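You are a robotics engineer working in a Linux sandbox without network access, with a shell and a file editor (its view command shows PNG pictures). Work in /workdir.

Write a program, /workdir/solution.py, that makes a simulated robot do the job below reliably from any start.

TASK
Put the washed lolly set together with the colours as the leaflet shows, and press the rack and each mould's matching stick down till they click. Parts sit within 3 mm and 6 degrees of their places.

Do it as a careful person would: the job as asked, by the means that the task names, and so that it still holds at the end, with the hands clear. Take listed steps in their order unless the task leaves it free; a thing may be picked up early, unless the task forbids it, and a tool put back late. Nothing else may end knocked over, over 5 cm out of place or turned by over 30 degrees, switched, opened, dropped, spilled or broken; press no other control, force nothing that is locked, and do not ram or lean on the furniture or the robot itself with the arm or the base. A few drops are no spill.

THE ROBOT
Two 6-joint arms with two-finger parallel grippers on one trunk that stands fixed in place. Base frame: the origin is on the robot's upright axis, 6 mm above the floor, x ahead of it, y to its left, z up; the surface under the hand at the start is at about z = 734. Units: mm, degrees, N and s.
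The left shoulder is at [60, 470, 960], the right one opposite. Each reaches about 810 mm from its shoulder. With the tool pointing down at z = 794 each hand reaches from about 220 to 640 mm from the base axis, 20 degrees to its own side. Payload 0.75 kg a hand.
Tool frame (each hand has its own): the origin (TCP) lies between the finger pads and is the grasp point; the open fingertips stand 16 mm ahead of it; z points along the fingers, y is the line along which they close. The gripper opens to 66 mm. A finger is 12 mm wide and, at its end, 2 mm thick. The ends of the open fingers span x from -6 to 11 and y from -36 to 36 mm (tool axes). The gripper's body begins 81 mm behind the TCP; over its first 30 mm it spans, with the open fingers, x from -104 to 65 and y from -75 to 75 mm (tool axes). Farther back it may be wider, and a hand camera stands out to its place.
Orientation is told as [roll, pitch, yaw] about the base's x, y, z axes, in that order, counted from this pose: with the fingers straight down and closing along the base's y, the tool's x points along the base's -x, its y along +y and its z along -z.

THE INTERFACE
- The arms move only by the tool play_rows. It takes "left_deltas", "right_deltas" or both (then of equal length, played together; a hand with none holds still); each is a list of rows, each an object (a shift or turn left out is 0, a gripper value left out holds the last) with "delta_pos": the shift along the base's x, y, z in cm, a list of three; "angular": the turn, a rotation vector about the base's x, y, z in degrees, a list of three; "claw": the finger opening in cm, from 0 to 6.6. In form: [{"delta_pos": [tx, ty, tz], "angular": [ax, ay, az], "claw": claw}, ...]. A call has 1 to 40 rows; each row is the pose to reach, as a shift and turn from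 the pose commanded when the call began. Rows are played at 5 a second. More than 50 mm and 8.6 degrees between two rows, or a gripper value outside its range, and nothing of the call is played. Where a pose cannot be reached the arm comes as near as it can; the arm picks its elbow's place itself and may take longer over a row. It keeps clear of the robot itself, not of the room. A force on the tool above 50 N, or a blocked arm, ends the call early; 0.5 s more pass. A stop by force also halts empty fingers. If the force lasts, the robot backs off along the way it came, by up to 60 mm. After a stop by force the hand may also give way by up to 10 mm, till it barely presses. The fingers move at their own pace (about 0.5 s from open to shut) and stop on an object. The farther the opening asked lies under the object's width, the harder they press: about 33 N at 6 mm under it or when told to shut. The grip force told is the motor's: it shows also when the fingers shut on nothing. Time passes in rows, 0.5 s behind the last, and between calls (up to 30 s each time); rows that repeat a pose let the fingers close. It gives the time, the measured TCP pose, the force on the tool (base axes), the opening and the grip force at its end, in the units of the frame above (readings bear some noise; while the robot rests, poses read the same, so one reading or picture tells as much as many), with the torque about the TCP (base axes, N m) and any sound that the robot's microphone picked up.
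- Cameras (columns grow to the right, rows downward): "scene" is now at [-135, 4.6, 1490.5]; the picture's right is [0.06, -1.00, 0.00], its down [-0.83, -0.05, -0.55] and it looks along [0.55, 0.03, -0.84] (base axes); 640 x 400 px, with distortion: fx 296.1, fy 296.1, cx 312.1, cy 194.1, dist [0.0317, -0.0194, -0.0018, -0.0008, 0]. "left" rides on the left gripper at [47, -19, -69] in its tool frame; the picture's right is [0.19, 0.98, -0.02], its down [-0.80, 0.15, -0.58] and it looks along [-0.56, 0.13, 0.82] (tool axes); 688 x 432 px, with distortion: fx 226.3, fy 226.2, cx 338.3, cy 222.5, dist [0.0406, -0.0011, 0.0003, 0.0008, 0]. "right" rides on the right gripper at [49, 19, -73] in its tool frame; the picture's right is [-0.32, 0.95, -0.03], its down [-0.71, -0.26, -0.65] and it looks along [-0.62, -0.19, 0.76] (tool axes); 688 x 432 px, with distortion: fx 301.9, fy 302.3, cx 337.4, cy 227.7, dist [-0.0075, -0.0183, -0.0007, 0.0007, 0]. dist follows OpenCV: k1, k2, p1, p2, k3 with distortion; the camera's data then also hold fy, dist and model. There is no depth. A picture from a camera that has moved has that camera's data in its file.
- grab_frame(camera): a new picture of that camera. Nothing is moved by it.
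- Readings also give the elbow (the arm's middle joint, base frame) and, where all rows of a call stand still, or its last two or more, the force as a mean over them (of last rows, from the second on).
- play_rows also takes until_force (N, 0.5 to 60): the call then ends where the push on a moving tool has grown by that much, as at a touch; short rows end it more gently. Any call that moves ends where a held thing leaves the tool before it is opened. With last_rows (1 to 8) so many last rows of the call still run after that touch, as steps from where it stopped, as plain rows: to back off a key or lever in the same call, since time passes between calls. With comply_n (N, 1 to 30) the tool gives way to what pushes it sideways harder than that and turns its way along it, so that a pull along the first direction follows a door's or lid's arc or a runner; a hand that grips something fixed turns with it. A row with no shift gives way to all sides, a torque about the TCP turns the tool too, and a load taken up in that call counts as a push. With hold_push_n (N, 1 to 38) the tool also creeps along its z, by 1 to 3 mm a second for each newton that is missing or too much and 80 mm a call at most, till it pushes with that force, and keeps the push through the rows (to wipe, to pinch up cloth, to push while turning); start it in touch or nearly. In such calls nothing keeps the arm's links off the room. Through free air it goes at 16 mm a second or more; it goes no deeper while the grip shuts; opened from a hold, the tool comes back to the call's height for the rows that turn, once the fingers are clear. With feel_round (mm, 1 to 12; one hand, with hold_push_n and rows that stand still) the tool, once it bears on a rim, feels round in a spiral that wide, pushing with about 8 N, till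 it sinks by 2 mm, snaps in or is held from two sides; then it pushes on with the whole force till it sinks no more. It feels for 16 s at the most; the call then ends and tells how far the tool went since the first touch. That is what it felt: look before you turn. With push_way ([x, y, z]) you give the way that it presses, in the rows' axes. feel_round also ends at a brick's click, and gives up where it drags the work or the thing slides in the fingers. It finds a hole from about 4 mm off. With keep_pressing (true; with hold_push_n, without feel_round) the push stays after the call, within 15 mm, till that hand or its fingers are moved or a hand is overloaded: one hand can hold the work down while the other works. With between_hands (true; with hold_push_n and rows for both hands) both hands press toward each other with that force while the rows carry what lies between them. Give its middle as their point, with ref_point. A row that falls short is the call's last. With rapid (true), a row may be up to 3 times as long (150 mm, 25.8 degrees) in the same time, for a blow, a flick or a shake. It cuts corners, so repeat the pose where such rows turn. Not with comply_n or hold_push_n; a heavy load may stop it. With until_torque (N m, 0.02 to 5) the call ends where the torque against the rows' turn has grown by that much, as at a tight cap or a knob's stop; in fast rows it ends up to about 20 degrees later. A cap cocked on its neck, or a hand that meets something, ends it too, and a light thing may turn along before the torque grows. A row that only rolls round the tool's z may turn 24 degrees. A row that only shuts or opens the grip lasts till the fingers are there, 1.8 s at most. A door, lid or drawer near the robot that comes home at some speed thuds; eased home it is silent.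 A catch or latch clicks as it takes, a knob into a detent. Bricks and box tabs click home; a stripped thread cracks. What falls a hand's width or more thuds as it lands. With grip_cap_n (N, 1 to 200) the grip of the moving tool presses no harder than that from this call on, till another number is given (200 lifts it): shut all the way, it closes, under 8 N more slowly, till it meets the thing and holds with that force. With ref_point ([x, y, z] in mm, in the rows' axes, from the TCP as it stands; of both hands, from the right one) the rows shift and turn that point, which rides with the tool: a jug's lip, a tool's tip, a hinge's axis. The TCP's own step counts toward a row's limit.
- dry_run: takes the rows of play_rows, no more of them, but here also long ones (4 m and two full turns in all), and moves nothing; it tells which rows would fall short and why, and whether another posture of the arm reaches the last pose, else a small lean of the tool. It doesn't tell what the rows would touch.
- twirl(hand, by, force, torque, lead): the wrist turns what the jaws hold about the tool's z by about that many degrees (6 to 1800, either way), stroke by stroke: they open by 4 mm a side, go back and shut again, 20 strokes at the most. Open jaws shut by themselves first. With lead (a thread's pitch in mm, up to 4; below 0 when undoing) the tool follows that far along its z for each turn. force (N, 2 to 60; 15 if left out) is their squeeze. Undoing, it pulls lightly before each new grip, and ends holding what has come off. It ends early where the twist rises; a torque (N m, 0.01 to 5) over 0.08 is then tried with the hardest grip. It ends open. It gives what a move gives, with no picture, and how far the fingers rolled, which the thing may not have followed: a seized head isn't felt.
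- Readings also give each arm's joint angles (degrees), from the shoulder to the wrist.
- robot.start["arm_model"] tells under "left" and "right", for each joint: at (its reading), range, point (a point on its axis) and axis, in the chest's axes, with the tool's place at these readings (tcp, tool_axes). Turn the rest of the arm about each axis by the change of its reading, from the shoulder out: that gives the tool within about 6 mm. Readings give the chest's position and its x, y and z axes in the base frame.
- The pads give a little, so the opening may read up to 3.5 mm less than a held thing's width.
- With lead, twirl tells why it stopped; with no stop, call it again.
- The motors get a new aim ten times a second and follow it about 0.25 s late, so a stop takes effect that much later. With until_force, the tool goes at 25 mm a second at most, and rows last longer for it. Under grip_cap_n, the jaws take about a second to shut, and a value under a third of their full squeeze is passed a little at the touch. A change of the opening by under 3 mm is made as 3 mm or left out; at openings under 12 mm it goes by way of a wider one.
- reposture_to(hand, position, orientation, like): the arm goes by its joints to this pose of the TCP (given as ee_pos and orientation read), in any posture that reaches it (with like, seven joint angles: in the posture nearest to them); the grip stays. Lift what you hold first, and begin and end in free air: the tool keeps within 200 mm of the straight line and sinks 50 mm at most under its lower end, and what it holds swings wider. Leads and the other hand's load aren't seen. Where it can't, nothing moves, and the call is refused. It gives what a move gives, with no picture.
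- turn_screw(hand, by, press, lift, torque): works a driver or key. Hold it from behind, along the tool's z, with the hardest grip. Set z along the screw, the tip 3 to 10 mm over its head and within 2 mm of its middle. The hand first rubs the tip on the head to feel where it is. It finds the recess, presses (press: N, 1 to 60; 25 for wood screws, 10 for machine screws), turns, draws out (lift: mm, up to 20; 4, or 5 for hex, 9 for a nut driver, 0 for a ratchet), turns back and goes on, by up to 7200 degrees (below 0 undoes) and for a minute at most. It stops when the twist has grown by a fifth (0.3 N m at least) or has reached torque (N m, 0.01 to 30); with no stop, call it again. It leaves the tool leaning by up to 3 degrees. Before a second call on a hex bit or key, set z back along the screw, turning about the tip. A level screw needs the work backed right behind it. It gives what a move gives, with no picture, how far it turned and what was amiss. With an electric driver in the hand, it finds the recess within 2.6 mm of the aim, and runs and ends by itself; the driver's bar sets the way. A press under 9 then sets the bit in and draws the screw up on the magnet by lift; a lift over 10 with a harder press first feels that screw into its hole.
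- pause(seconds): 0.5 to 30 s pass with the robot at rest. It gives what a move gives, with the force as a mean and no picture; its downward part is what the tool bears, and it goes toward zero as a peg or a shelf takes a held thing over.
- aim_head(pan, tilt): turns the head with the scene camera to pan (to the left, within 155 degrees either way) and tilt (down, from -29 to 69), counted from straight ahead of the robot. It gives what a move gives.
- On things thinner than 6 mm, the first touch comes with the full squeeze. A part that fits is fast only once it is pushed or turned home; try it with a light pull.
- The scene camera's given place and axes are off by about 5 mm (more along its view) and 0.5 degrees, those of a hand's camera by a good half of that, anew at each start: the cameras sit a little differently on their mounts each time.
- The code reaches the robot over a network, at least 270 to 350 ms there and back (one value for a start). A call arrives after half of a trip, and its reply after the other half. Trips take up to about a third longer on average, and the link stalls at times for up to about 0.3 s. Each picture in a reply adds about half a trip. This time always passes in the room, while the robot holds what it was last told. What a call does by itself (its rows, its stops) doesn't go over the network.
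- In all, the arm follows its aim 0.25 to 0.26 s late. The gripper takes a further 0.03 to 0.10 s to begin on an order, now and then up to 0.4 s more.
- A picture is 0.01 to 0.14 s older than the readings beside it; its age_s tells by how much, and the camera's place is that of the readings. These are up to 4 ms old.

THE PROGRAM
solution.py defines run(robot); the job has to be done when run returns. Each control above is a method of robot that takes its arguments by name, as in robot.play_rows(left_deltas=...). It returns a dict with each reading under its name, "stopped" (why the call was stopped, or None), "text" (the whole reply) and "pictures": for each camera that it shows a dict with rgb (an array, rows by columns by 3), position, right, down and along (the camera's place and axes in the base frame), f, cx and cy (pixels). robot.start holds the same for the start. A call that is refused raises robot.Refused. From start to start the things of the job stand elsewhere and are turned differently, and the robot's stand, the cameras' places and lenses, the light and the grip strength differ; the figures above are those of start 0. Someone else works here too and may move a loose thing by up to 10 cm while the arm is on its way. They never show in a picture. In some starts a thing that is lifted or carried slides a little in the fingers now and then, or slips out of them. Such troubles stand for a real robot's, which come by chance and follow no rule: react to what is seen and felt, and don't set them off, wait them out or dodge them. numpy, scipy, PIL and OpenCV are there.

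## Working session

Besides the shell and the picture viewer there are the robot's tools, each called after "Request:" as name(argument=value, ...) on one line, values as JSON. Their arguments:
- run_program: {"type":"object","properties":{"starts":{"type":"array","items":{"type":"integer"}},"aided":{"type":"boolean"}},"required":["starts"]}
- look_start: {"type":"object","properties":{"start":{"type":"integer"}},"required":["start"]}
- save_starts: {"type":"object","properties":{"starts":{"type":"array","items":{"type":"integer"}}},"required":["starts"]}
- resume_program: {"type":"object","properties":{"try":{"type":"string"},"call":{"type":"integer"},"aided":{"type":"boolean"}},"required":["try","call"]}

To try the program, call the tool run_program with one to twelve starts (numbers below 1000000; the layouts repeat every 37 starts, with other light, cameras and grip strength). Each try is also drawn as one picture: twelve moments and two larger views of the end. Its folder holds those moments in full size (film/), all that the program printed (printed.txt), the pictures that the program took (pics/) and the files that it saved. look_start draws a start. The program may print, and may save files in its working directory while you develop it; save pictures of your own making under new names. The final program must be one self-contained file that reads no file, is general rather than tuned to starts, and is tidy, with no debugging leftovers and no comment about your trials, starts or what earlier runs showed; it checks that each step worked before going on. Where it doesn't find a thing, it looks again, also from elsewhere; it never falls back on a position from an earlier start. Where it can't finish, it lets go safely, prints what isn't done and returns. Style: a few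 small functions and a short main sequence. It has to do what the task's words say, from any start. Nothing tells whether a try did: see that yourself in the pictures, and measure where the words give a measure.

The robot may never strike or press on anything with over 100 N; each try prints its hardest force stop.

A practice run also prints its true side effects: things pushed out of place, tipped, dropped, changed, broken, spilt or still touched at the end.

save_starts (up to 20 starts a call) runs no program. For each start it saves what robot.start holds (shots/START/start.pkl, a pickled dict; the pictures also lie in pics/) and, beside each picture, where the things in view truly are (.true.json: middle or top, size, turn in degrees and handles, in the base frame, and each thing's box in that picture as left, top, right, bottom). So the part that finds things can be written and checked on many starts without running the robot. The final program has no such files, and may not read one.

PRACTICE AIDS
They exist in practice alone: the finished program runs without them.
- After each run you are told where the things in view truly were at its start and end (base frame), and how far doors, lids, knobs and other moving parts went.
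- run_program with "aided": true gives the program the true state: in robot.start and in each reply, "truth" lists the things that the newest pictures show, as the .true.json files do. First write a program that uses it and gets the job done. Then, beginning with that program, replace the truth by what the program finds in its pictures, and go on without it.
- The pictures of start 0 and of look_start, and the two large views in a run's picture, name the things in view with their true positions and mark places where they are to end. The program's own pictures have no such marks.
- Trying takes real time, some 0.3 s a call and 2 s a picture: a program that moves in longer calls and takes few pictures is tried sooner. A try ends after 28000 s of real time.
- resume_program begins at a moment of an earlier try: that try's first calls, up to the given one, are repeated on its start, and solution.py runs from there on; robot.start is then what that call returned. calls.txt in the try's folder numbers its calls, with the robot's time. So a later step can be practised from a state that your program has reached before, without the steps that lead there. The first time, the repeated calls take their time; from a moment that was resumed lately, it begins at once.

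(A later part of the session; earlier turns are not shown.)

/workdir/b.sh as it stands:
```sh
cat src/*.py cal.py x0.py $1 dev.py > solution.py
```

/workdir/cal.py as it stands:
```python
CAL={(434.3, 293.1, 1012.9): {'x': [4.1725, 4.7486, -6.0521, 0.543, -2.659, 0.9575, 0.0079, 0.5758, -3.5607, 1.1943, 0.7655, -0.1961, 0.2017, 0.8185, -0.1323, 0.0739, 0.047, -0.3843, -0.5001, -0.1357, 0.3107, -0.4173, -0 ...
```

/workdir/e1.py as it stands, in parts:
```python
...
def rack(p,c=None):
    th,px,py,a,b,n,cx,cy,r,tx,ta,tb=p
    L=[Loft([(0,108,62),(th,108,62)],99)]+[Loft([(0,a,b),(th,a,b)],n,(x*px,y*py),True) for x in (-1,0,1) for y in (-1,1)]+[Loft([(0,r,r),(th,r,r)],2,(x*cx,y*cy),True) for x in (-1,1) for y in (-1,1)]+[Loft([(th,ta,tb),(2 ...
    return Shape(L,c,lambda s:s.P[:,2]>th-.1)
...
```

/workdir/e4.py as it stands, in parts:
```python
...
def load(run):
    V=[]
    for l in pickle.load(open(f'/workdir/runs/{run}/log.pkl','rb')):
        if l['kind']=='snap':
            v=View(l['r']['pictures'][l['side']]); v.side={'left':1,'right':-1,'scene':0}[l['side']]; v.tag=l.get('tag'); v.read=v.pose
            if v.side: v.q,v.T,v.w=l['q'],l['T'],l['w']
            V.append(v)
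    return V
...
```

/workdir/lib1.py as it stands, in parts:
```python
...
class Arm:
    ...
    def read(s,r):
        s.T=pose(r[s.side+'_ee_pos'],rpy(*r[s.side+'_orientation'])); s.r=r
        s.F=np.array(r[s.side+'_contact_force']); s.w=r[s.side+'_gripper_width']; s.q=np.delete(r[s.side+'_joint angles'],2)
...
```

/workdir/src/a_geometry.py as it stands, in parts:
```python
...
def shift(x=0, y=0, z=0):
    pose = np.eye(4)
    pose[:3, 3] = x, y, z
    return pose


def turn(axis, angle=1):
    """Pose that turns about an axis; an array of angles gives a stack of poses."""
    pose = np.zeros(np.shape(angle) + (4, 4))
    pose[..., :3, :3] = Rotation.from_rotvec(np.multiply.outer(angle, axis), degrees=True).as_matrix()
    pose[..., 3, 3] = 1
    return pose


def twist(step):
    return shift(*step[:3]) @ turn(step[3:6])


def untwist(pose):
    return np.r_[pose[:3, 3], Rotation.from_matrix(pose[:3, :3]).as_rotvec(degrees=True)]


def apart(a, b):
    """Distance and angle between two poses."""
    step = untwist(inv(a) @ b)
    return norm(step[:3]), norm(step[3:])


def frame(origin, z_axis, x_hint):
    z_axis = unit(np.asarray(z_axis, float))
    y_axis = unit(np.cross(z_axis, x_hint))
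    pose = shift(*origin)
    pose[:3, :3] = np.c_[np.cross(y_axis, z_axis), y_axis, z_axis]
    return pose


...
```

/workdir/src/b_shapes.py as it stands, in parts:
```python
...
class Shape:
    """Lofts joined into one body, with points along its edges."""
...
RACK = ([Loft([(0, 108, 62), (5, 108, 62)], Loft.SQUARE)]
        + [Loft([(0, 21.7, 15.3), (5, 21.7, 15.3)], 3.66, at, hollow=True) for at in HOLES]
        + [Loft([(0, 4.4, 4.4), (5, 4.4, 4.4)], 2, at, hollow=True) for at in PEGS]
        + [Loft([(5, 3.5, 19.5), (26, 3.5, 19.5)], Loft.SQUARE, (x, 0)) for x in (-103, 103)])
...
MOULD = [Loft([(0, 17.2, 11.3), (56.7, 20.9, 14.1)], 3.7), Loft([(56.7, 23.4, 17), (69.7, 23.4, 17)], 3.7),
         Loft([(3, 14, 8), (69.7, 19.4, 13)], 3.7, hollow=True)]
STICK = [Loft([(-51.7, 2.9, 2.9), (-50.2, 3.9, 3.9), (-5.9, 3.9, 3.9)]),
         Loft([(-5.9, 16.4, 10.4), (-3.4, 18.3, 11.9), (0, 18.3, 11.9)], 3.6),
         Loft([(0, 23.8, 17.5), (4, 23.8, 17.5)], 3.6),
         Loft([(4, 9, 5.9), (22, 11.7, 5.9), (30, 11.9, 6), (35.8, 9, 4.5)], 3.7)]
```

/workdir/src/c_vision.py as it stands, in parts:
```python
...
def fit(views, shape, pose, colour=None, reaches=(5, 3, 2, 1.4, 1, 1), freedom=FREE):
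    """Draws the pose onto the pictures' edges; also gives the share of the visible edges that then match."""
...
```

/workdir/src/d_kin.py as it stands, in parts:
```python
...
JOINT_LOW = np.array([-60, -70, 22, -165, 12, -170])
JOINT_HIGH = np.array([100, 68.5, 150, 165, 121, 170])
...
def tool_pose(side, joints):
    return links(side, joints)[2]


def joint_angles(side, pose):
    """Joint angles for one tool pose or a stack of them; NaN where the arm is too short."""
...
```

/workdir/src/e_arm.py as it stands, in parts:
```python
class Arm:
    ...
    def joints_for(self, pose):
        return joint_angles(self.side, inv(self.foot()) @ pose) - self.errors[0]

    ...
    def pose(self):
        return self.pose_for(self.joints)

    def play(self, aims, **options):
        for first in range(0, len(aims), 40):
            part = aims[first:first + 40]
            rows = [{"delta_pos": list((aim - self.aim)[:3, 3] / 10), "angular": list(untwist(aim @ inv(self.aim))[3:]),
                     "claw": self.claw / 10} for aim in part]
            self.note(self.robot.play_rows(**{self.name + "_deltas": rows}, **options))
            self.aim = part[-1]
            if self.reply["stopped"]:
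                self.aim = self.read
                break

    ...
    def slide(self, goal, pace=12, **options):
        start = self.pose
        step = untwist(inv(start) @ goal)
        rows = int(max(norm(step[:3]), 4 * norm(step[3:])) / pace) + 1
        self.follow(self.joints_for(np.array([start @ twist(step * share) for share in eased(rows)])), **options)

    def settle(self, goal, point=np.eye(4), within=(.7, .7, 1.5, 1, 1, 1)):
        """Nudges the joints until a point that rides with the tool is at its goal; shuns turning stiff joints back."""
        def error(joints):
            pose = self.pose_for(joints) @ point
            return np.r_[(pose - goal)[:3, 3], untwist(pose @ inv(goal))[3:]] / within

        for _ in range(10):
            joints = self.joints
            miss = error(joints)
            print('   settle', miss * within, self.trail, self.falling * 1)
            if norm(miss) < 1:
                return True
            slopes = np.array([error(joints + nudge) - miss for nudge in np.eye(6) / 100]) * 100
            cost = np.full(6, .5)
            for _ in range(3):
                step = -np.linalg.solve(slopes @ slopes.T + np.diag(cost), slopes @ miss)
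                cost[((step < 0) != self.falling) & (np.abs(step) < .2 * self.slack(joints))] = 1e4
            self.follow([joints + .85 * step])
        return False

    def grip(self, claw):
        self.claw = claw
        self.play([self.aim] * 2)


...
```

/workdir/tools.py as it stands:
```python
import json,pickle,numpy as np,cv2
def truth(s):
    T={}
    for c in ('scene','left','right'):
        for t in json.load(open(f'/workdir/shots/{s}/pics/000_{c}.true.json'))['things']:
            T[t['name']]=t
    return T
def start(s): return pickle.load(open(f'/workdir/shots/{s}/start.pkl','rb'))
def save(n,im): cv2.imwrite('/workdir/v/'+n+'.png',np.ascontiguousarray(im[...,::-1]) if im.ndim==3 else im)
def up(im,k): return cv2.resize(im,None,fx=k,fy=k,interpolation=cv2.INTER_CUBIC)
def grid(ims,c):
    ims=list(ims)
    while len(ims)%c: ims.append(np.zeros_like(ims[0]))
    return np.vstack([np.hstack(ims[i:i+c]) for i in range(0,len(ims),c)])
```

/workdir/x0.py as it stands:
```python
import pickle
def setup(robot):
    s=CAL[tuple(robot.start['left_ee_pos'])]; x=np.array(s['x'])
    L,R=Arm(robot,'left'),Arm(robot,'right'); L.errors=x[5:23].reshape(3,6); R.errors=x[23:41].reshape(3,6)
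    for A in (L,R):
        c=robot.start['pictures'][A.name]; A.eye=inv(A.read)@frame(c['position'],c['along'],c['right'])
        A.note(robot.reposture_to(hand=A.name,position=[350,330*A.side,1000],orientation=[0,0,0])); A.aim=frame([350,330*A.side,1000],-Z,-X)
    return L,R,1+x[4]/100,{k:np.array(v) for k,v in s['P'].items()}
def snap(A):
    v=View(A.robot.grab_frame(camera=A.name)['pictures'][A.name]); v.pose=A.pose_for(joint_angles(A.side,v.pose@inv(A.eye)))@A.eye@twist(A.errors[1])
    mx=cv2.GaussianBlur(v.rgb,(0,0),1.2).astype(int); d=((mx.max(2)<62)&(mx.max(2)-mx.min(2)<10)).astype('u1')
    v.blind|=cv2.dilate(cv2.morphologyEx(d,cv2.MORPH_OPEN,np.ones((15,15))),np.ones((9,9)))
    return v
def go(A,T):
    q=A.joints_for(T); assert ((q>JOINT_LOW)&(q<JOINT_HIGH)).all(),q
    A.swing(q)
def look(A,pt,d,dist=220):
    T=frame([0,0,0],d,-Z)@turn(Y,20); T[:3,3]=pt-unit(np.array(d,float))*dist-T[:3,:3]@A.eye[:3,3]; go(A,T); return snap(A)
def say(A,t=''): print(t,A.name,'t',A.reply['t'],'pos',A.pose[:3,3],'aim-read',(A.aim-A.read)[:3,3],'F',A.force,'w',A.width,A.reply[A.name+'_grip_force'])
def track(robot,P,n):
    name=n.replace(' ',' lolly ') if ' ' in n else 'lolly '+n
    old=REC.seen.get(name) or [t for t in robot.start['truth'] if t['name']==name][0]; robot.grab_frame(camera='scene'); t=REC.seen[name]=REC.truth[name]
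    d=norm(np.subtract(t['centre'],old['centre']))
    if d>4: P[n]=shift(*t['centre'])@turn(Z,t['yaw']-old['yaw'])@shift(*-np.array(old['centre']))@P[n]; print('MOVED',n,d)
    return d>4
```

Request:
run_program(starts=[0], aided=true)

```text
start 0: the program ran to its end; ended at 61 s after 38 calls; force stops 0; side effects: none; picture: runs/011_start0/film.png
truly, at the start (base frame, mm): lolly stand middle [547.0, 101.0, 768.0], turned -96.0 degrees; yellow lolly mould middle [311.0, 298.0, 768.0], turned -173.0 degrees; green lolly mould middle [656.0, 429.0, 767.0], turned -172.0 degrees; red lolly mould middle [471.0, 340.0, 768.0], turned -12.0 degrees; purple lolly mould middle [407.0, 320.0, 768.0], turned -59.0 degrees; orange lolly mould middle [551.0, 265.0, 768.0], turned -140.0 degrees; blue lolly mould middle [632.0, 346.0, 768.0], turned -94.0 degrees; lolly rack middle [372.0, 148.0, 746.0], turned 99.0 degrees; yellow lolly stick middle [312.0, -110.0, 754.0], turned 40.0 degrees; green lolly stick middle [596.0, -132.0, 754.0], turned -38.0 degrees; red lolly stick middle [532.0, -94.0, 780.0], turned 54.0 degrees; purple lolly stick middle [605.0, -203.0, 752.0], turned -153.0 degrees; orange lolly stick middle [476.0, -191.0, 768.0], turned 13.0 degrees; blue lolly stick middle [343.0, -186.0, 754.0], turned -125.0 degrees; pump collar middle [400.0, 431.0, 750.0], turned 91.0 degrees; pump barrel middle [567.0, 517.0, 789.0], turned -117.0 degrees
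truly, at the end (base frame, mm): lolly stand middle [548.0, 99.0, 768.0], turned -96.0 degrees; yellow lolly mould middle [311.0, 298.0, 768.0], turned -173.0 degrees; green lolly mould middle [656.0, 429.0, 767.0], turned -172.0 degrees; red lolly mould middle [471.0, 340.0, 768.0], turned -12.0 degrees; purple lolly mould middle [407.0, 320.0, 768.0], turned -59.0 degrees; orange lolly mould middle [551.0, 265.0, 768.0], turned -140.0 degrees; blue lolly mould middle [632.0, 346.0, 768.0], turned -94.0 degrees; lolly rack middle [548.0, 99.0, 806.0], turned 84.0 degrees; yellow lolly stick middle [312.0, -110.0, 754.0], turned 40.0 degrees; green lolly stick middle [596.0, -132.0, 754.0], turned -38.0 degrees; red lolly stick middle [532.0, -94.0, 780.0], turned 54.0 degrees; purple lolly stick middle [605.0, -203.0, 752.0], turned -153.0 degrees; orange lolly stick middle [476.0, -191.0, 768.0], turned 13.0 degrees; blue lolly stick middle [343.0, -186.0, 754.0], turned -125.0 degrees; stick block middle [460.0, -134.0, 748.0], turned -89.0 degrees; lolly set leaflet middle [772.0, 46.0, 867.0], turned -91.0 degrees
real 46 cpu 1 ['end [-0.89 -1.54 59.7   0.06 -0.01  0.42] 0.9605055292259084', '']
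```

```bash
cd /workdir && cut -c1-170 $(ls -d runs/* | tail -1)/log.txt | sed 's/\(settle [^]]*]\).*/\1/'
```

```text
 left t 6.4 pos [346.78 247.36 818.03] aim-read [0.26 1.22 0.66] F [ 1.7 -0.6  4.9] w 29.9 0.1
   settle [-0.59  1.42 -0.98 -0.31  0.05 -0.43]
   settle [-0.06  1.23 -0.46 -0.31  0.02 -0.03]
   settle [-0.54  1.04  0.24 -0.31  0.02 -0.02]
   settle [ 0.98 -0.31  0.91  0.18  0.09 -0.17]
   settle [ 0.46 -1.    0.69 -0.03  0.13  0.28]
   settle [-0.01  0.61  0.12  0.26  0.21 -0.15]
 left t 14.5 pos [345.94 250.17 778.53] aim-read [ 0.77 -0.41  0.35] F [ 1.1 -2.9  2.6] w 29.9 0.1
   settle [-0.94 -1.08 -0.91 -0.13  0.09  0.25]
   settle [-1.49  0.23 -1.07  0.26  0.18 -0.35]
   settle [-0.42  1.09 -1.01  0.49  0.01 -0.4 ]
   settle [ 0.11  0.85 -0.79  0.32 -0.25  0.14]
   settle [ 0.08  0.34 -0.72  0.23 -0.26  0.01]
 left t 22.0 pos [346.04 249.91 757.69] aim-read [ 1.54 -2.37  1.62] F [1.4 0.7 2.9] w 29.9 0.0
shut left t 23.4 pos [346.25 249.69 757.79] aim-read [ 1.34 -2.17  1.52] F [ 1.2 -0.8  1.2] w 6.8 32.7
seen [ 0.47  0.07 -0.22 -0.01 -0.05 -0.13]
lifted left t 31.8 pos [348.31 249.5  853.5 ] aim-read [ 5.42 -5.25 15.38] F [-0.6  1.1 -7.1] w 6.8 32.4
held [ 0.5   0.05 -0.2  -0.06 -0.   -0.15] 0.9747899159663865
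 left t 37.2 pos [546.78 204.08 847.2 ] aim-read [ 5.51 -1.29  8.84] F [-11.8   5.5   0.8] w 6.8 33.0
held [ 0.48 -0.03 -0.31 -0.04 -0.22  0.05] 0.9625850340136054
held [-1.06  0.53  0.4  -0.04 -0.01 -0.02] 0.9375
   settle [-0.21 -0.16  0.13  0.15  0.03 -0.17]
68 left t 45.0 pos [549.01 204.83 823.63] aim-read [2.21 0.38 4.42] F [ 2.6 -1.1  2.8] w 6.8 32.6
[ 0.58 -0.49 65.66  0.06 -0.02 -0.14]
61 left t 46.5 pos [549.25 204.46 817.51] aim-read [ 0.94 -1.2   3.69] F [ 3.2 -1.   3. ] w 6.8 33.1
[ 0.16 -1.15 59.92 -0.04  0.19  0.05]
held [ 0.05  0.03 -0.2  -0.   -0.15  0.03] 0.9502487562189055
55 left t 48.7 pos [549.82 203.89 816.49] aim-read [ 0.4  -0.68 -1.17] F [0.9 0.3 7.3] w 6.8 33.2
[-0.39 -1.8  59.09 -0.34  0.29 -0.01]
50 left t 50.4 pos [550.51 203.83 815.59] aim-read [-0.25 -0.67 -5.15] F [ 0.8 -0.3 17.2] w 6.8 33.2
[-0.39 -2.39 58.21 -0.63  0.29 -0.14]
45 left t 52.3 pos [551.39 203.23 815.67] aim-read [ -1.11  -0.15 -10.13] F [-2.8  3.1 17.2] w 6.8 32.7
[-0.93 -3.59 58.5  -1.14  0.38 -0.11]
40 left t 54.3 pos [552.57 202.29 815.26] aim-read [ -2.26   0.67 -14.61] F [-16.3   9.1  19.4] w 6.8 33.0
[-1.78 -5.   58.3  -1.84  0.48 -0.2 ]
held [ 0.48  1.22  1.11  1.88  0.17 -0.31] 0.9485530546623794
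end [-0.89 -1.54 59.7   0.06 -0.01  0.42] 0.9605055292259084
```

```bash
cd /workdir && tail -4 runs/011_start0/calls.txt; python - <<'E'
s=open('x0.py').read()
s=s.replace("def setup(robot):\n    s=CAL[tuple(robot.start['left_ee_pos'])]","def setup(robot,i=None):\n    s=CAL[tuple(robot.start['left_ee_pos'])] if i is None else list(CAL.values())[i]")
s=s.replace("c=robot.start['pictures'][A.name]","c=robot.start['pictures'].get(A.name) or robot.grab_frame(camera=A.name)['pictures'][A.name]")
open('x0.py','w').write(s)
s=open('src/e_arm.py').read()
s=s.replace("            print('   settle', miss * within, self.trail, self.falling * 1)\n","")
open('src/e_arm.py','w').write(s)
E
cat > x3.py <<'E'
def run(robot):
    L,R,k,P=setup(robot,0); stand=P['stand']@turn(Z,180)@twist([-.9,-1.5,0,0,0,.42]); sh=Shape(RACK,k,4); rack=stand@shift(z=59.6)
    def where(): Q,sc=fit([snap(R)],sh,rack); print('rack',untwist(inv(stand)@Q),sc); return Q
    look(R,stand[:3,3]+[0,0,60],[.7,1,-.9],280); where()
    G=frame([0,0,5],[-.2,-.25,-1],Y)@shift(z=-16)
    L.claw=0; go(L,shift(z=50)@rack@G); L.slide(shift(z=8)@rack@G)
    for z in (2,-3,-8,-13,-18,-23):
        L.slide(shift(z=z)@rack@G,4,touching=z<0); say(L,z)
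        if L.force[2]>36 or L.reply['stopped']: break
    print(L.reply['text']); where()
    L.slide(shift(z=50)@rack@G); rack=where()
    a=np.radians(15); G=frame([103*k,0,9],[0,-np.sin(a),-np.cos(a)],Y)@shift(z=-16)
    L.claw=30; L.slide(shift(z=40)@rack@G); L.slide(rack@G); L.settle(rack@G); L.grip(0)
    goal=shift(380,100,rack[2,3])@turn(Z,90)
    L.slide(goal@G,touching=True); say(L,'dragged'); L.grip(30); L.slide(shift(z=50)@L.pose)
E
sh b.sh x3.py
```

```text
35 56.4 s play_rows
36 57.8 s play_rows
37 59.8 s play_rows
38 60.2 s grab_frame
```

Request:
resume_program(try="011_start0", call=37, aided=true)

```text
start 0: the program ran to its end; ended at 88 s after 17 calls; force stops 0; side effects: lo rack is still touched; picture: runs/012_start0/film.png
truly, at the start (base frame, mm): lolly stand middle [547.0, 101.0, 768.0], turned -96.0 degrees; yellow lolly mould middle [311.0, 298.0, 768.0], turned -173.0 degrees; green lolly mould middle [656.0, 429.0, 767.0], turned -172.0 degrees; red lolly mould middle [471.0, 340.0, 768.0], turned -12.0 degrees; purple lolly mould middle [407.0, 320.0, 768.0], turned -59.0 degrees; orange lolly mould middle [551.0, 265.0, 768.0], turned -140.0 degrees; blue lolly mould middle [632.0, 346.0, 768.0], turned -94.0 degrees; lolly rack middle [372.0, 148.0, 746.0], turned 99.0 degrees; yellow lolly stick middle [312.0, -110.0, 754.0], turned 40.0 degrees; green lolly stick middle [596.0, -132.0, 754.0], turned -38.0 degrees; red lolly stick middle [532.0, -94.0, 780.0], turned 54.0 degrees; purple lolly stick middle [605.0, -203.0, 752.0], turned -153.0 degrees; orange lolly stick middle [476.0, -191.0, 768.0], turned 13.0 degrees; blue lolly stick middle [343.0, -186.0, 754.0], turned -125.0 degrees;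 pump collar middle [400.0, 431.0, 750.0], turned 91.0 degrees; pump barrel middle [567.0, 517.0, 789.0], turned -117.0 degrees
truly, at the end (base frame, mm): lolly stand middle [550.0, 98.0, 768.0], turned -96.0 degrees; yellow lolly mould middle [311.0, 298.0, 768.0], turned -173.0 degrees; green lolly mould middle [656.0, 429.0, 767.0], turned -172.0 degrees; red lolly mould middle [471.0, 340.0, 768.0], turned -12.0 degrees; purple lolly mould middle [407.0, 320.0, 768.0], turned -59.0 degrees; orange lolly mould middle [551.0, 265.0, 768.0], turned -140.0 degrees; blue lolly mould middle [632.0, 346.0, 768.0], turned -94.0 degrees; lolly rack middle [550.0, 98.0, 805.0], turned 84.0 degrees; yellow lolly stick middle [312.0, -110.0, 754.0], turned 40.0 degrees; green lolly stick middle [596.0, -132.0, 754.0], turned -38.0 degrees; red lolly stick middle [532.0, -94.0, 780.0], turned 54.0 degrees; purple lolly stick middle [605.0, -203.0, 752.0], turned -153.0 degrees; orange lolly stick middle [476.0, -191.0, 768.0], turned 13.0 degrees; blue lolly stick middle [343.0, -186.0, 754.0], turned -125.0 degrees; stick block middle [460.0, -134.0, 748.0], turned -89.0 degrees; lolly set leaflet middle [772.0, 46.0, 867.0], turned -91.0 degrees
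CRASH name)(**kw)
           ~~~~~~~~~~~~~~~~~~^^^^^^
           ~~~~~~~~~~~~^^
Refused: row 1 steps farther than a row can; nothing moved

real 19 cpu 0 ['Refused: row 1 steps farther than a row can; nothing moved', '']
```

```bash
cd /workdir && cut -c1-220 $(ls -d runs/* | tail -1)/log.txt | grep -v "^right\|^chest"
```

```text
rack [ 0.12 -0.15 59.87  0.03 -0.04  0.02] 0.963258785942492
2 left t 77.8 pos [539.3  107.39 816.21] aim-read [ 0.2  -2.32  3.94] F [-0.3  0.8  4.9] w 0.0 25.8
-3 left t 79.2 pos [540.77 106.3  815.58] aim-read [-0.82 -0.87 -0.96] F [-3.2  2.3  9.5] w 0.0 25.7
   [12 t80.8] None ['heard: snap']
-8 left t 80.8 pos [541.77 105.37 814.52] aim-read [-2.12 -0.49 -4.91] F [ 0.8 -0.1 13.1] w 0.0 25.4
-13 left t 82.7 pos [542.31 104.99 814.09] aim-read [-2.38  0.25 -9.59] F [-7.2  5.7 15.3] w 0.0 25.1
-18 left t 84.7 pos [543.   104.22 814.09] aim-read [ -3.01   0.97 -14.6 ] F [-2.5  3.5 20.5] w 0.0 25.8
-23 left t 87.0 pos [544.29 103.6  814.21] aim-read [ -3.2    2.93 -19.75] F [-9.7  8.  21.5] w 0.0 26.3
t: 87.0
left_ee_pos: [550.6, 100.1, 818.7]
left_orientation: [-17.1, -14.7, 0.5]
left_contact_force: [-9.7, 8.0, 21.5]
left_ft_torque: [0.13, 0.4, -0.06]
left_gripper_width: 0.0
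left_grip_force: 26.3
left_joint angles: [35.2, 48.0, 0.0, 64.1, 7.8, 46.4, 29.1]
left_elbow: [274.9, 319.0, 1116.0]
left joints allow a turn about the tool's z of: [200.0, -140.0]
head pan, tilt: [3.6, 56.8]
rack [-1.06 -2.35 58.25  0.    0.01 -0.16] 0.9272727272727272
REFUSED play_rows row 1 steps farther than a row can; nothing moved
Traceback (most recent call last):
  File "solution.py", line 566, in run
    try: _run(REC)
         ~~~~^^^^^
  File "solution.py", line 531, in run
    L.slide(shift(z=50)@rack@G); rack=where()
    ~~~~~~~^^^^^^^^^^^^^^^^^^^^
  File "solution.py", line 465, in slide
    self.follow(self.joints_for(np.array([start @ twist(step * share) for share in eased(rows)])), **options)
    ~~~~~~~~~~~^^^^^^^^^^^^^^^^^^^^^^^^^^^^^^^^^^^^^^^^^^^^^^^^^^^^^^^^^^^^^^^^^^^^^^^^^^^^^^^^^^^^^^^^^^^^^^
  File "solution.py", line 451, in follow
    self.play(tool_pose(self.side, aims + aims[-1:]), **options)
    ~~~~~~~~~^^^^^^^^^^^^^^^^^^^^^^^^^^^^^^^^^^^^^^^^^^^^^^^^^^^
  File "solution.py", line 433, in play
    self.note(self.robot.play_rows(**{self.name + "_deltas": rows}, **options))
              ~~~~~~~~~~~~~~~~~~~~^^^^^^^^^^^^^^^^^^^^^^^^^^^^^^^^^^^^^^^^^^^^
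  File "solution.py", line 551, in call
    try: r=getattr(s._r,name)(**kw)
           ~~~~~~~~~~~~~~~~~~^^^^^^
Refused: row 1 steps farther than a row can; nothing moved
```

```bash
cd /workdir
python - <<'E'
s=open('src/e_arm.py').read()
s=s.replace('''    def play(self, aims, **options):
''','''    def play(self, aims, **options):
        aims = [pose for start, end in zip([self.aim, *aims], aims) for pose in between(start, end, 46, 8)]
''')
s+='''

def between(start, end, distance, angle):
    """Poses on the straight way to the end, no farther apart than this."""
    count = int(np.divide(apart(start, end), (distance, angle)).max()) + 1
    return [start @ twist(untwist(inv(start) @ end) * (i + 1) / count) for i in range(count)]
'''
open('src/e_arm.py','w').write(s)
E
sh b.sh x3.py
cat > e11.py <<'E'
from e4 import *
def recs(run):
    f=open(f'/workdir/runs/{run}/rec.pkl','rb')
    while 1:
        try: yield pickle.load(f)
        except EOFError: break
def rd(r,n):
    T=shift(*r[n+'_ee_pos']); T[:3,:3]=Rotation.from_euler('xyz',r[n+'_orientation'],True).as_matrix()*(-1,1,-1); return T
if __name__=='__main__':
  D=[]
  for run in ('008_start0','009_start0','011_start0','012_start0'):
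    for n,kw,r,i in recs(run):
        if n=='reposture_to' and kw['hand']=='left': aim=frame(kw['position'],-Z,-X)
        if n=='play_rows' and 'left_deltas' in kw and isinstance(r,dict):
            row=kw['left_deltas'][-1]; p=aim[:3,3]+10*np.array(row['delta_pos']); aim=turn(np.array(row['angular']))@aim; aim[:3,3]=p
            T=rd(r,'left'); q=joint_angles(1,T); J=np.array([np.r_[(P-T)[:3,3]/1000,np.radians(untwist(P@inv(T))[3:])]/np.radians(.01) for P in tool_pose(1,q+np.eye(6)*.01)])
            D.append(np.r_[joint_angles(1,aim)-q,J@np.r_[r['left_contact_force'],r['left_ft_torque']],q])
  D=np.array(D); d=np.diff(D,axis=0); d=d[abs(d[:,12:]).max(1)<4]
  for j in range(6): print(j,np.polyfit(d[:,j],d[:,6+j],1),np.corrcoef(d[:,j],d[:,6+j])[0,1].round(2),d[:,j].std().round(2))
  print(D[-7:,:12])
E
python e11.py
```

```text
0 [-2.12 -0.01] -0.5 0.12
1 [-1.54 -0.04] -0.47 0.36
2 [-4.6  -0.03] -0.71 0.26
3 [-0.02  0.  ] -0.02 0.14
4 [-0.32 -0.03] -0.08 0.22
5 [-0.06  0.  ] -0.28 0.2
[[  0.14  -0.55   0.37   0.23  -0.62  -0.04   0.56  -2.42  -2.01   0.17  -0.62  -0.05]
 [  0.15  -0.51   0.39   0.17  -0.7    0.27  -0.23  -2.6   -1.21  -0.06   0.09  -0.04]
 [  0.14  -0.19   0.66  -0.    -0.86  -0.06   0.12  -4.86  -1.75   0.2    0.5    0.01]
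 [  0.15   0.26   0.44   0.08  -0.48  -0.07  -0.15  -7.65  -4.32   0.18  -0.56  -0.04]
 [  0.15   0.77   0.33  -0.11  -0.51  -0.09  -0.02  -7.55  -2.1    0.12   1.16  -0.04]
 [  0.07   1.27   0.3    0.14  -0.57  -0.33  -0.66 -11.41  -5.38   0.1   -0.12  -0.06]
 [ -0.03   1.76   0.25  -0.01  -0.52  -0.11  -0.28 -11.03  -3.42   0.25   1.17   0.03]]
```

Request:
resume_program(try="011_start0", call=37, aided=true)

```text
start 0: the program ran to its end; ended at 117 s after 34 calls; force stops 0; side effects: none; picture: runs/013_start0/film.png
truly, at the start (base frame, mm): lolly stand middle [547.0, 101.0, 768.0], turned -96.0 degrees; yellow lolly mould middle [311.0, 298.0, 768.0], turned -173.0 degrees; green lolly mould middle [656.0, 429.0, 767.0], turned -172.0 degrees; red lolly mould middle [471.0, 340.0, 768.0], turned -12.0 degrees; purple lolly mould middle [407.0, 320.0, 768.0], turned -59.0 degrees; orange lolly mould middle [551.0, 265.0, 768.0], turned -140.0 degrees; blue lolly mould middle [632.0, 346.0, 768.0], turned -94.0 degrees; lolly rack middle [372.0, 148.0, 746.0], turned 99.0 degrees; yellow lolly stick middle [312.0, -110.0, 754.0], turned 40.0 degrees; green lolly stick middle [596.0, -132.0, 754.0], turned -38.0 degrees; red lolly stick middle [532.0, -94.0, 780.0], turned 54.0 degrees; purple lolly stick middle [605.0, -203.0, 752.0], turned -153.0 degrees; orange lolly stick middle [476.0, -191.0, 768.0], turned 13.0 degrees; blue lolly stick middle [343.0, -186.0, 754.0], turned -125.0 degrees; pump collar middle [400.0, 431.0, 750.0], turned 91.0 degrees; pump barrel middle [567.0, 517.0, 789.0], turned -117.0 degrees
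truly, at the end (base frame, mm): lolly stand middle [389.0, 98.0, 768.0], turned -90.0 degrees; yellow lolly mould middle [311.0, 298.0, 768.0], turned -173.0 degrees; green lolly mould middle [656.0, 429.0, 767.0], turned -172.0 degrees; red lolly mould middle [471.0, 340.0, 768.0], turned -12.0 degrees; purple lolly mould middle [407.0, 320.0, 768.0], turned -59.0 degrees; orange lolly mould middle [551.0, 265.0, 768.0], turned -140.0 degrees; blue lolly mould middle [632.0, 346.0, 768.0], turned -94.0 degrees; lolly rack middle [389.0, 98.0, 805.0], turned 90.0 degrees; yellow lolly stick middle [312.0, -110.0, 754.0], turned 40.0 degrees; green lolly stick middle [596.0, -132.0, 754.0], turned -38.0 degrees; red lolly stick middle [532.0, -94.0, 780.0], turned 54.0 degrees; purple lolly stick middle [605.0, -203.0, 752.0], turned -153.0 degrees; orange lolly stick middle [476.0, -191.0, 768.0], turned 13.0 degrees; blue lolly stick middle [343.0, -186.0, 754.0], turned -125.0 degrees; stick block middle [460.0, -134.0, 748.0], turned -89.0 degrees; pump collar middle [400.0, 431.0, 750.0], turned 91.0 degrees
real 37 cpu 0 ['dragged left t 113.1 pos [378.6  201.42 817.06] aim-read [ 1.56 -5.51 17.36] F [ 8.5 -5.3 -6.6] w 6.8 33.1', '']
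```

```bash
cd /workdir && cut -c1-220 $(ls -d runs/* | tail -1)/log.txt | grep -v "^right\|^chest\|^left"
```

```text
rack [ 0.08 -0.14 59.72  0.06 -0.04 -0.01] 0.9681528662420382
2 left t 77.8 pos [538.93 105.86 816.11] aim-read [ 0.72 -0.32  4.19] F [ 4.2 -3.3  5.2] w 0.0 25.6
-3 left t 79.2 pos [539.44 105.74 815.74] aim-read [ 1.    1.72 -0.91] F [-3.8  2.   8.4] w 0.0 26.1
-8 left t 80.8 pos [540.92 105.04 815.34] aim-read [ 0.97  4.2  -5.51] F [-3.1  0.9 11.6] w 0.0 25.8
   [13 t82.7] None ['heard: snap']
-13 left t 82.7 pos [540.58 105.09 814.24] aim-read [ 1.34  4.1  -9.42] F [-11.9   7.3  18.4] w 0.0 25.3
-18 left t 84.7 pos [542.17 104.24 814.36] aim-read [ -0.57   4.38 -14.57] F [-17.1  10.4  17.1] w 0.0 25.8
-23 left t 87.0 pos [545.09 102.87 814.35] aim-read [  0.6    3.49 -14.53] F [-7.7  5.7 18.7] w 0.0 25.8
t: 87.0
head pan, tilt: [3.6, 56.8]
rack [-1.85 -4.77 58.08  0.01 -0.05 -0.16] 0.938
rack [-1.87 -4.44 58.4  -0.03 -0.07 -0.14] 0.9559543230016313
dragged left t 113.1 pos [378.6  201.42 817.06] aim-read [ 1.56 -5.51 17.36] F [ 8.5 -5.3 -6.6] w 6.8 33.1
```

```bash
cd /workdir
cat > x4.py <<'E'
def tilt(a,b,x): return frame([0,0,0],[np.sin(np.radians(a)),np.sin(np.radians(b)),-np.cos(np.radians(a or b))],x)
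def ok(A,T):
    q=A.joints_for(T); return np.nan_to_num(np.minimum(q-JOINT_LOW,JOINT_HIGH-q).min(),nan=-99)
def run(robot):
    L,R,k,P=setup(robot,0); sh=Shape(RACK,k,4); SM=Shape(MOULD,k); SS=Shape(STICK,k); rack=shift(384,102,792.3)@turn(Z,90)
    rack,sc=fit([look(R,rack[:3,3],[.4,1,-.9],280)],sh,rack); print(rack[:3,3],sc)
    def seen(A,S,Q,c,t):
        F,sc=fit([snap(A)],S,Q,c); print(t,untwist(inv(Q)@F),round(sc,2)); return F
    hole=rack@shift(-60*k,-30*k,(5-56.7)*k); M=P['yellow mould']; G=shift(z=58*k)@tilt(-10,0,X)@shift(z=-16)
    s=max((np.eye(4),turn(Z,180)),key=lambda s:ok(L,M@s@G)); L.claw=55
    go(L,shift(z=60)@M@s@G); L.slide(shift(z=25)@M@s@G)
    if track(robot,P,'yellow mould'): M=P['yellow mould']; L.slide(shift(z=25)@M@s@G)
    seen(L,SM,M,'yellow','pre'); L.slide(M@s@G); L.settle(M@s@G,within=(1.5,1.5,1.5,2,2,2)); L.grip(0); say(L,'shut'); H=inv(L.pose)@M@s
    L.slide(shift(z=110)@M@s@G); go(L,shift(z=75)@hole@inv(H)); seen(L,SM,L.pose@H,'yellow','own'); seen(R,SM,L.pose@H,'yellow','other')
    L.slide(shift(z=15)@hole@inv(H)); L.settle(shift(z=15)@hole,H,(1,1,3,2,2,2)); L.slide(shift(z=-4)@hole@inv(H),5,touching=True); say(L,'down'); print(untwist(inv(hole)@L.pose@H))
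    L.slide(shift(z=-18)@hole@inv(H),5,touching=True); say(L,'down'); print(untwist(inv(hole)@L.pose@H));  L.slide(hole@inv(H),5,touching=True)
    L.grip(45); L.slide(shift(z=80)@L.pose); seat=seen(R,SM,hole,'yellow','in'); seat=hole@shift(z=69.7*k); go(L,frame([350,300,1000],-Z,-X))
    S=P['yellow stick']; up=np.sign(S[2,1]); S=S@turn(Z,90-90*up); P['yellow stick']=S
    G=max((frame([0,0,-28],[0,-1,.2],s*Z)@shift(z=-8) for s in (1,-1)),key=lambda G:ok(R,S@G)); R.claw=36
    go(R,shift(z=80)@S@G); R.slide(shift(z=35)@S@G)
    if track(robot,P,'yellow stick'): S=P['yellow stick']; R.slide(shift(z=35)@S@G)
    seen(R,SS,S,'yellow','pre'); R.slide(S@G); R.settle(S@G,within=(1.5,1.5,1.5,2,2,2)); R.grip(0); say(R,'shut'); H=inv(R.pose)@S; R.slide(shift(z=150)@R.pose); seen(R,SS,R.pose@H,'yellow','own')
    G2=shift(z=8*k)@tilt(-10,0,X)@shift(z=-16)
    W=max((frame([400,0,930],d,x)@s for d in ([0,1,1],[0,1,.5],[-.4,1,1]) for x in (X,-X) for s in turn(Z,np.arange(0,180,30))),key=lambda W:min(ok(R,W@inv(H)),ok(L,W@G2),ok(L,W@shift(z=60)@G2))); print(R.joints_for(W@inv(H)),L.joints_for(W@G2))
    go(R,W@inv(H)); R.play([R.aim]); W=R.pose@H; L.claw=45; go(L,W@shift(z=60)@G2); L.slide(W@shift(z=45)@G2); F=seen(L,SS,W,'yellow','offered')
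    W,sc=fit([snap(L),snap(R)],SS,W,'yellow'); print('both',untwist(inv(R.pose@H)@W),sc)
    L.slide(W@G2); L.settle(W@G2,within=(1.2,1.2,1.2,2,2,2)); L.grip(0); say(L,'shut'); say(R); H=inv(L.pose)@W; R.grip(40); R.slide(R.pose@shift(z=-60)); H=inv(L.pose)@seen(R,SS,L.pose@H,'yellow','taken')
    go(R,frame([350,-200,1000],-Z,-X)); go(L,shift(z=70)@seat@inv(H)); look(R,seat[:3,3],[.4,1,-.6],200); seen(L,SS,L.pose@H,'yellow','own'); seen(R,SS,L.pose@H,'yellow','other')
    L.slide(shift(z=10)@seat@inv(H)); L.settle(shift(z=10)@seat,H,(1,1,2,2,2,2))
    for z in (-2,-8,-14,-20):
        L.slide(shift(z=z)@seat@inv(H),5,touching=True); say(L,z); print(untwist(inv(seat)@L.pose@H))
        if 'snap' in L.reply['text']: break
    L.slide(seat@inv(H),touching=True); L.grip(30); L.slide(shift(z=60)@L.pose); seen(R,SS,seat,'yellow','end')
E
sh b.sh x4.py; tail -1 runs/013_start0/calls.txt
```

```text
71 116.6 s play_rows
```

Request:
resume_program(try="013_start0", call=71, aided=true)

```text
start 0: the program ran to its end; ended at 271 s after 71 calls; force stops 0; side effects: none; picture: runs/014_start0/film.png
truly, at the start (base frame, mm): lolly stand middle [547.0, 101.0, 768.0], turned -96.0 degrees; yellow lolly mould middle [311.0, 298.0, 768.0], turned -173.0 degrees; green lolly mould middle [656.0, 429.0, 767.0], turned -172.0 degrees; red lolly mould middle [471.0, 340.0, 768.0], turned -12.0 degrees; purple lolly mould middle [407.0, 320.0, 768.0], turned -59.0 degrees; orange lolly mould middle [551.0, 265.0, 768.0], turned -140.0 degrees; blue lolly mould middle [632.0, 346.0, 768.0], turned -94.0 degrees; lolly rack middle [372.0, 148.0, 746.0], turned 99.0 degrees; yellow lolly stick middle [312.0, -110.0, 754.0], turned 40.0 degrees; green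 lolly stick middle [596.0, -132.0, 754.0], turned -38.0 degrees; red lolly stick middle [532.0, -94.0, 780.0], turned 54.0 degrees; purple lolly stick middle [605.0, -203.0, 752.0], turned -153.0 degrees; orange lolly stick middle [476.0, -191.0, 768.0], turned 13.0 degrees; blue lolly stick middle [343.0, -186.0, 754.0], turned -125.0 degrees; pump collar middle [400.0, 431.0, 750.0], turned 91.0 degrees; pump barrel middle [567.0, 517.0, 789.0], turned -117.0 degrees
truly, at the end (base frame, mm): lolly stand middle [391.0, 97.0, 768.0], turned -90.0 degrees; yellow lolly mould middle [421.0, 40.0, 776.0], turned -90.0 degrees; green lolly mould middle [656.0, 429.0, 767.0], turned -172.0 degrees; red lolly mould middle [471.0, 340.0, 768.0], turned -12.0 degrees; purple lolly mould middle [407.0, 320.0, 768.0], turned -59.0 degrees; orange lolly mould middle [551.0, 265.0, 768.0], turned -140.0 degrees; blue lolly mould middle [632.0, 346.0, 768.0], turned -94.0 degrees; lolly rack middle [391.0, 97.0, 805.0], turned 90.0 degrees; yellow lolly stick middle [421.0, 40.0, 805.0], turned 92.0 degrees; green lolly stick middle [596.0, -132.0, 754.0], turned -38.0 degrees; red lolly stick middle [532.0, -94.0, 780.0], turned 54.0 degrees; orange lolly stick middle [476.0, -191.0, 768.0], turned 13.0 degrees; blue lolly stick middle [343.0, -186.0, 754.0], turned -125.0 degrees; stick block middle [460.0, -134.0, 748.0], turned -89.0 degrees; crank grip middle [507.0, -329.0, 748.0], turned 126.0 degrees; lolly set leaflet middle [772.0, 46.0, 867.0], turned -91.0 degrees
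real 112 cpu 1 ['end [-4.71 -1.35  4.3   1.63 -0.54 -3.7 ] 0.48', '']
```

```bash
cd /workdir && cut -c1-220 $(ls -d runs/* | tail -1)/log.txt
```

```text
[384.52 102.83 792.19] 0.9612277867528272
pre [-0.54  0.27  1.37 -0.31  0.14  0.25] 0.9
shut left t 144.5 pos [307.86 301.63 805.31] aim-read [-1.   -1.26  0.54] F [ 0.1 -0.2  6.7] w 29.5 32.3
own [-0.29 -1.52  0.4  -0.93 -0.02 -0.16] 0.8
other [ 0.62 -2.28 -0.49 -1.02  0.26  0.4 ] 0.78
down left t 167.0 pos [414.51  46.75 814.52] aim-read [-0.2  -2.48  0.26] F [ 2.1 -0.8 10.1] w 29.5 33.1
[-1.06 -0.49  1.41 -0.14  0.15  0.03]
down left t 168.8 pos [415.55  45.24 814.02] aim-read [ -1.14  -1.19 -13.42] F [-1.3  4.4 23.7] w 29.9 32.6
[-3.46 -2.09  0.96 -0.6   0.86 -0.12]
in [-1.36 -1.68  0.   -0.25 -0.36 -0.12] 0.73
pre [ 0.06  1.68  0.72 -1.97 -0.12  2.06] 0.8
shut right t 191.0 pos [297.14 -94.18 768.92] aim-read [2.32 1.21 2.2 ] F [1.8 1.6 3.8] w 6.5 33.0
own [-1.    0.75  0.77  1.47 -0.03  0.04] 0.85
[  65.74   26.65  108.46 -113.92   41.28  -96.1 ] [  37.72   27.12  104.4   111.18   45.06 -104.41]
offered [ 1.22 -1.18  1.91  3.26  0.26  0.31] 0.94
both [-0.18 -1.5   0.46  2.99  0.24  0.27] 0.7892976588628763
shut left t 220.3 pos [399.09  22.88 936.22] aim-read [ 1.02 -3.48  9.05] F [-5.3  5.1  2.6] w 10.4 33.7
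 right t 205.4 pos [392.49 -26.95 919.74] aim-read [-0.08  1.13  2.97] F [1.4 1.2 1.7] w 6.5 33.0
taken [-0.91  1.93  0.53 -3.13 -0.13 -2.96] 0.73
own [ 3.79 -2.64 -4.51 -0.03  2.    3.67] 0.47
other [-0.87  0.   -3.58  2.37 -0.47  0.67] 0.45
-2 left t 259.9 pos [418.25  46.2  837.68] aim-read [-1.6  -0.43 -3.59] F [-0.2  0.3  5.8] w 10.4 32.9
[-2.3  -1.53  5.77 -0.4   0.47  0.22]
-8 left t 261.6 pos [418.11  45.68 836.76] aim-read [-0.14  0.96 -8.58] F [ 4.5 -4.4 17.3] w 10.4 32.9
[-2.9  -1.45  4.86 -0.6   0.67  0.13]
-14 left t 263.5 pos [417.76  43.91 836.04] aim-read [  0.16   2.61 -14.01] F [-7.9  8.4 19.3] w 10.4 32.8
[-4.95 -1.2   4.18 -0.84  1.37  0.32]
-20 left t 265.7 pos [417.7   41.67 835.26] aim-read [  0.64   5.22 -19.48] F [-2.   1.5 24.1] w 10.4 33.0
[-7.33 -1.19  3.43 -1.04  1.76  0.04]
end [-4.71 -1.35  4.3   1.63 -0.54 -3.7 ] 0.48
```

```bash
cd /workdir && python -c "
from tools import *
import glob
p=sorted(glob.glob('runs/014_start0/pics/*t.png')); print(p[-7:])
save('p',grid([cv2.imread(x)[...,::-1] for x in p[-6:]],2))"
```

```text
['runs/014_start0/pics/149_left.png', 'runs/014_start0/pics/150_right.png', 'runs/014_start0/pics/155_right.png', 'runs/014_start0/pics/162_right.png', 'runs/014_start0/pics/163_left.png', 'runs/014_start0/pics/164_right.png', 'runs/014_start0/pics/176_right.png']
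```

View /workdir/v/p.png

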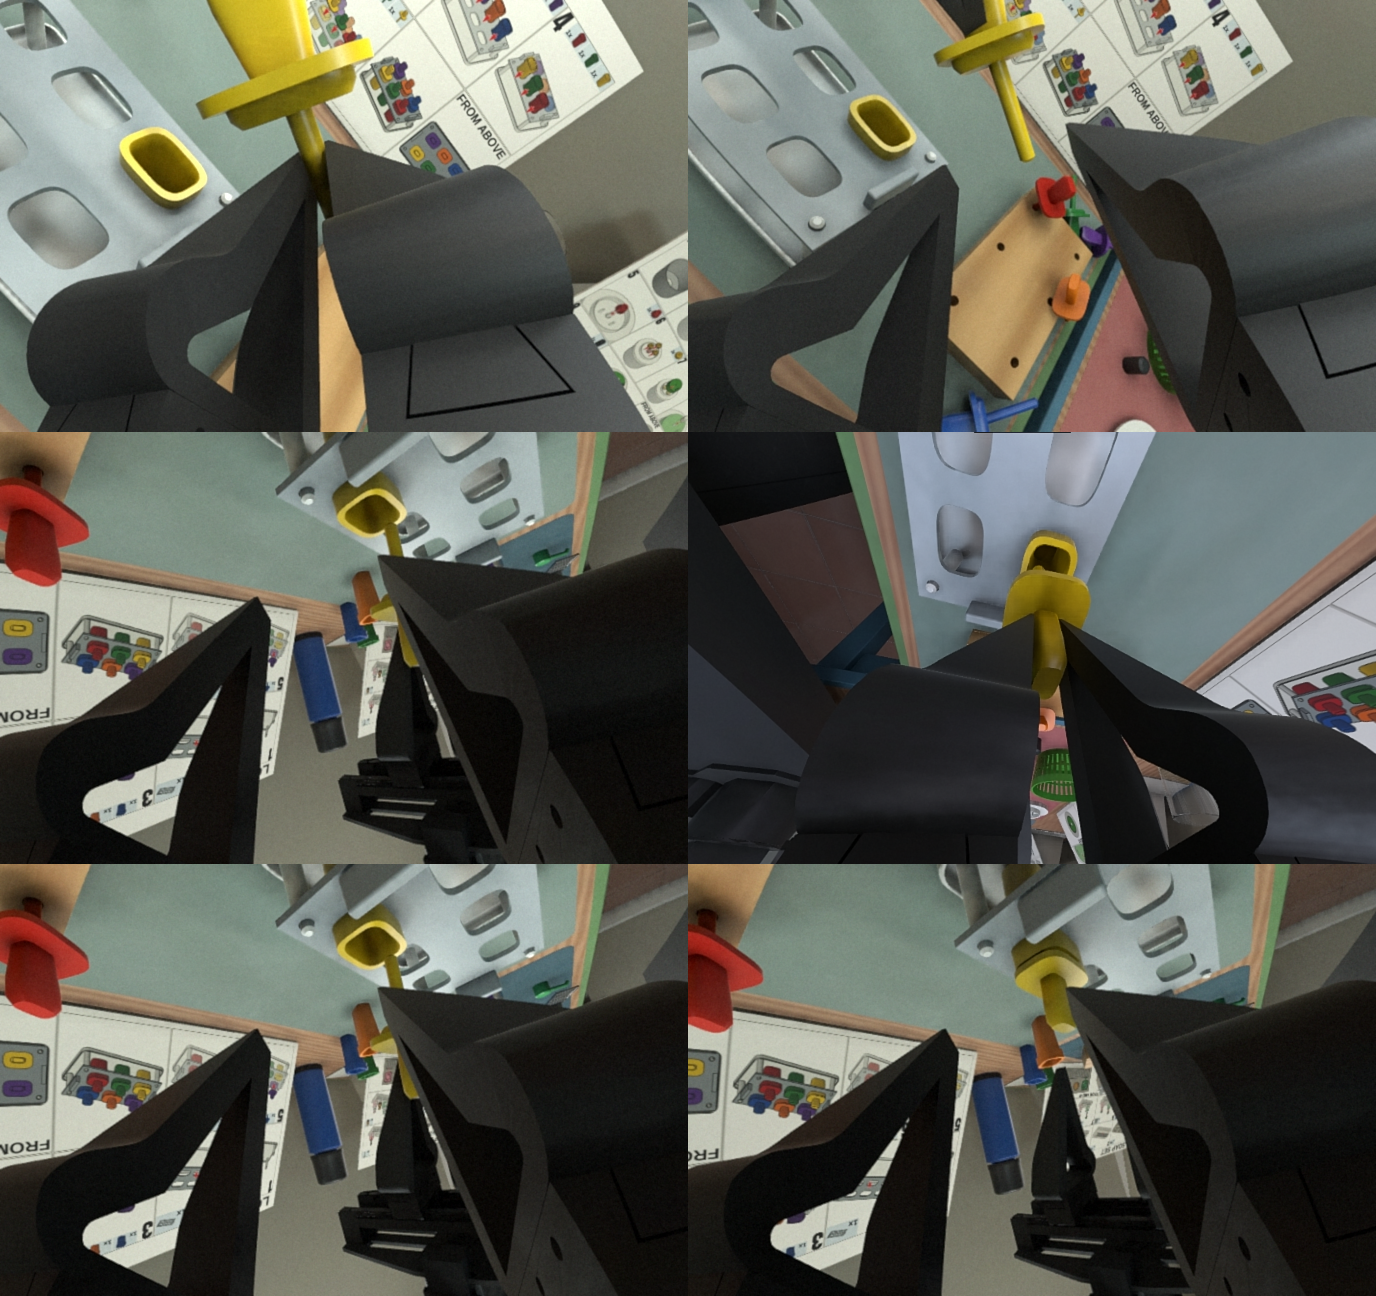

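```bash
cd /workdir && cat > x5.py <<'E'
def tilt(a,b,x): return frame([0,0,0],[np.sin(np.radians(a)),np.sin(np.radians(b)),-np.cos(np.radians(a or b))],x)
def run(robot):
    L,R,k,P=setup(robot,0); sh=Shape(RACK,k,4); SM=Shape(MOULD,k); SS=Shape(STICK,k); rack=shift(386,101,792.3)@turn(Z,90)
    rack,sc=fit([look(R,rack[:3,3],[.4,1,-.9],280)],sh,rack); print(rack[:3,3],sc)
    seat=rack@shift(-60*k,-30*k,18*k); G2=shift(z=5*k)@tilt(-10,0,X)@shift(z=-16)
    L.claw=22; go(L,shift(z=60)@seat@G2); L.slide(shift(z=7)@seat@G2); L.settle(shift(z=7)@seat@G2,within=(1.5,1.5,1.5,2,2,2)); L.slide(shift(z=0)@seat@G2,4,touching=True)
    q0=joint_angles(1,L.aim); q=L.joints; J=(tool_pose(1,q+np.eye(6)*.01)-tool_pose(1,q))[:,2,3]/np.radians(.01)/1000
    for F in range(0,36,4):
        L.play([tool_pose(1,q0-J*F/np.array([2.5,4.8,4.2,1,1.5,.5]))]*2); print(F,untwist(inv(seat)@L.pose@inv(G2)),L.force)
    L.slide(shift(z=60)@L.pose); print(fit([snap(R)],sh,rack)[0][:3,3])
E
sh b.sh x5.py; tail -2 runs/014_start0/calls.txt
```

```text
141 270.6 s play_rows
142 271.0 s grab_frame
```

Request:
resume_program(try="014_start0", call=175)

```text
refused: call: 1 to 142 in that try
```

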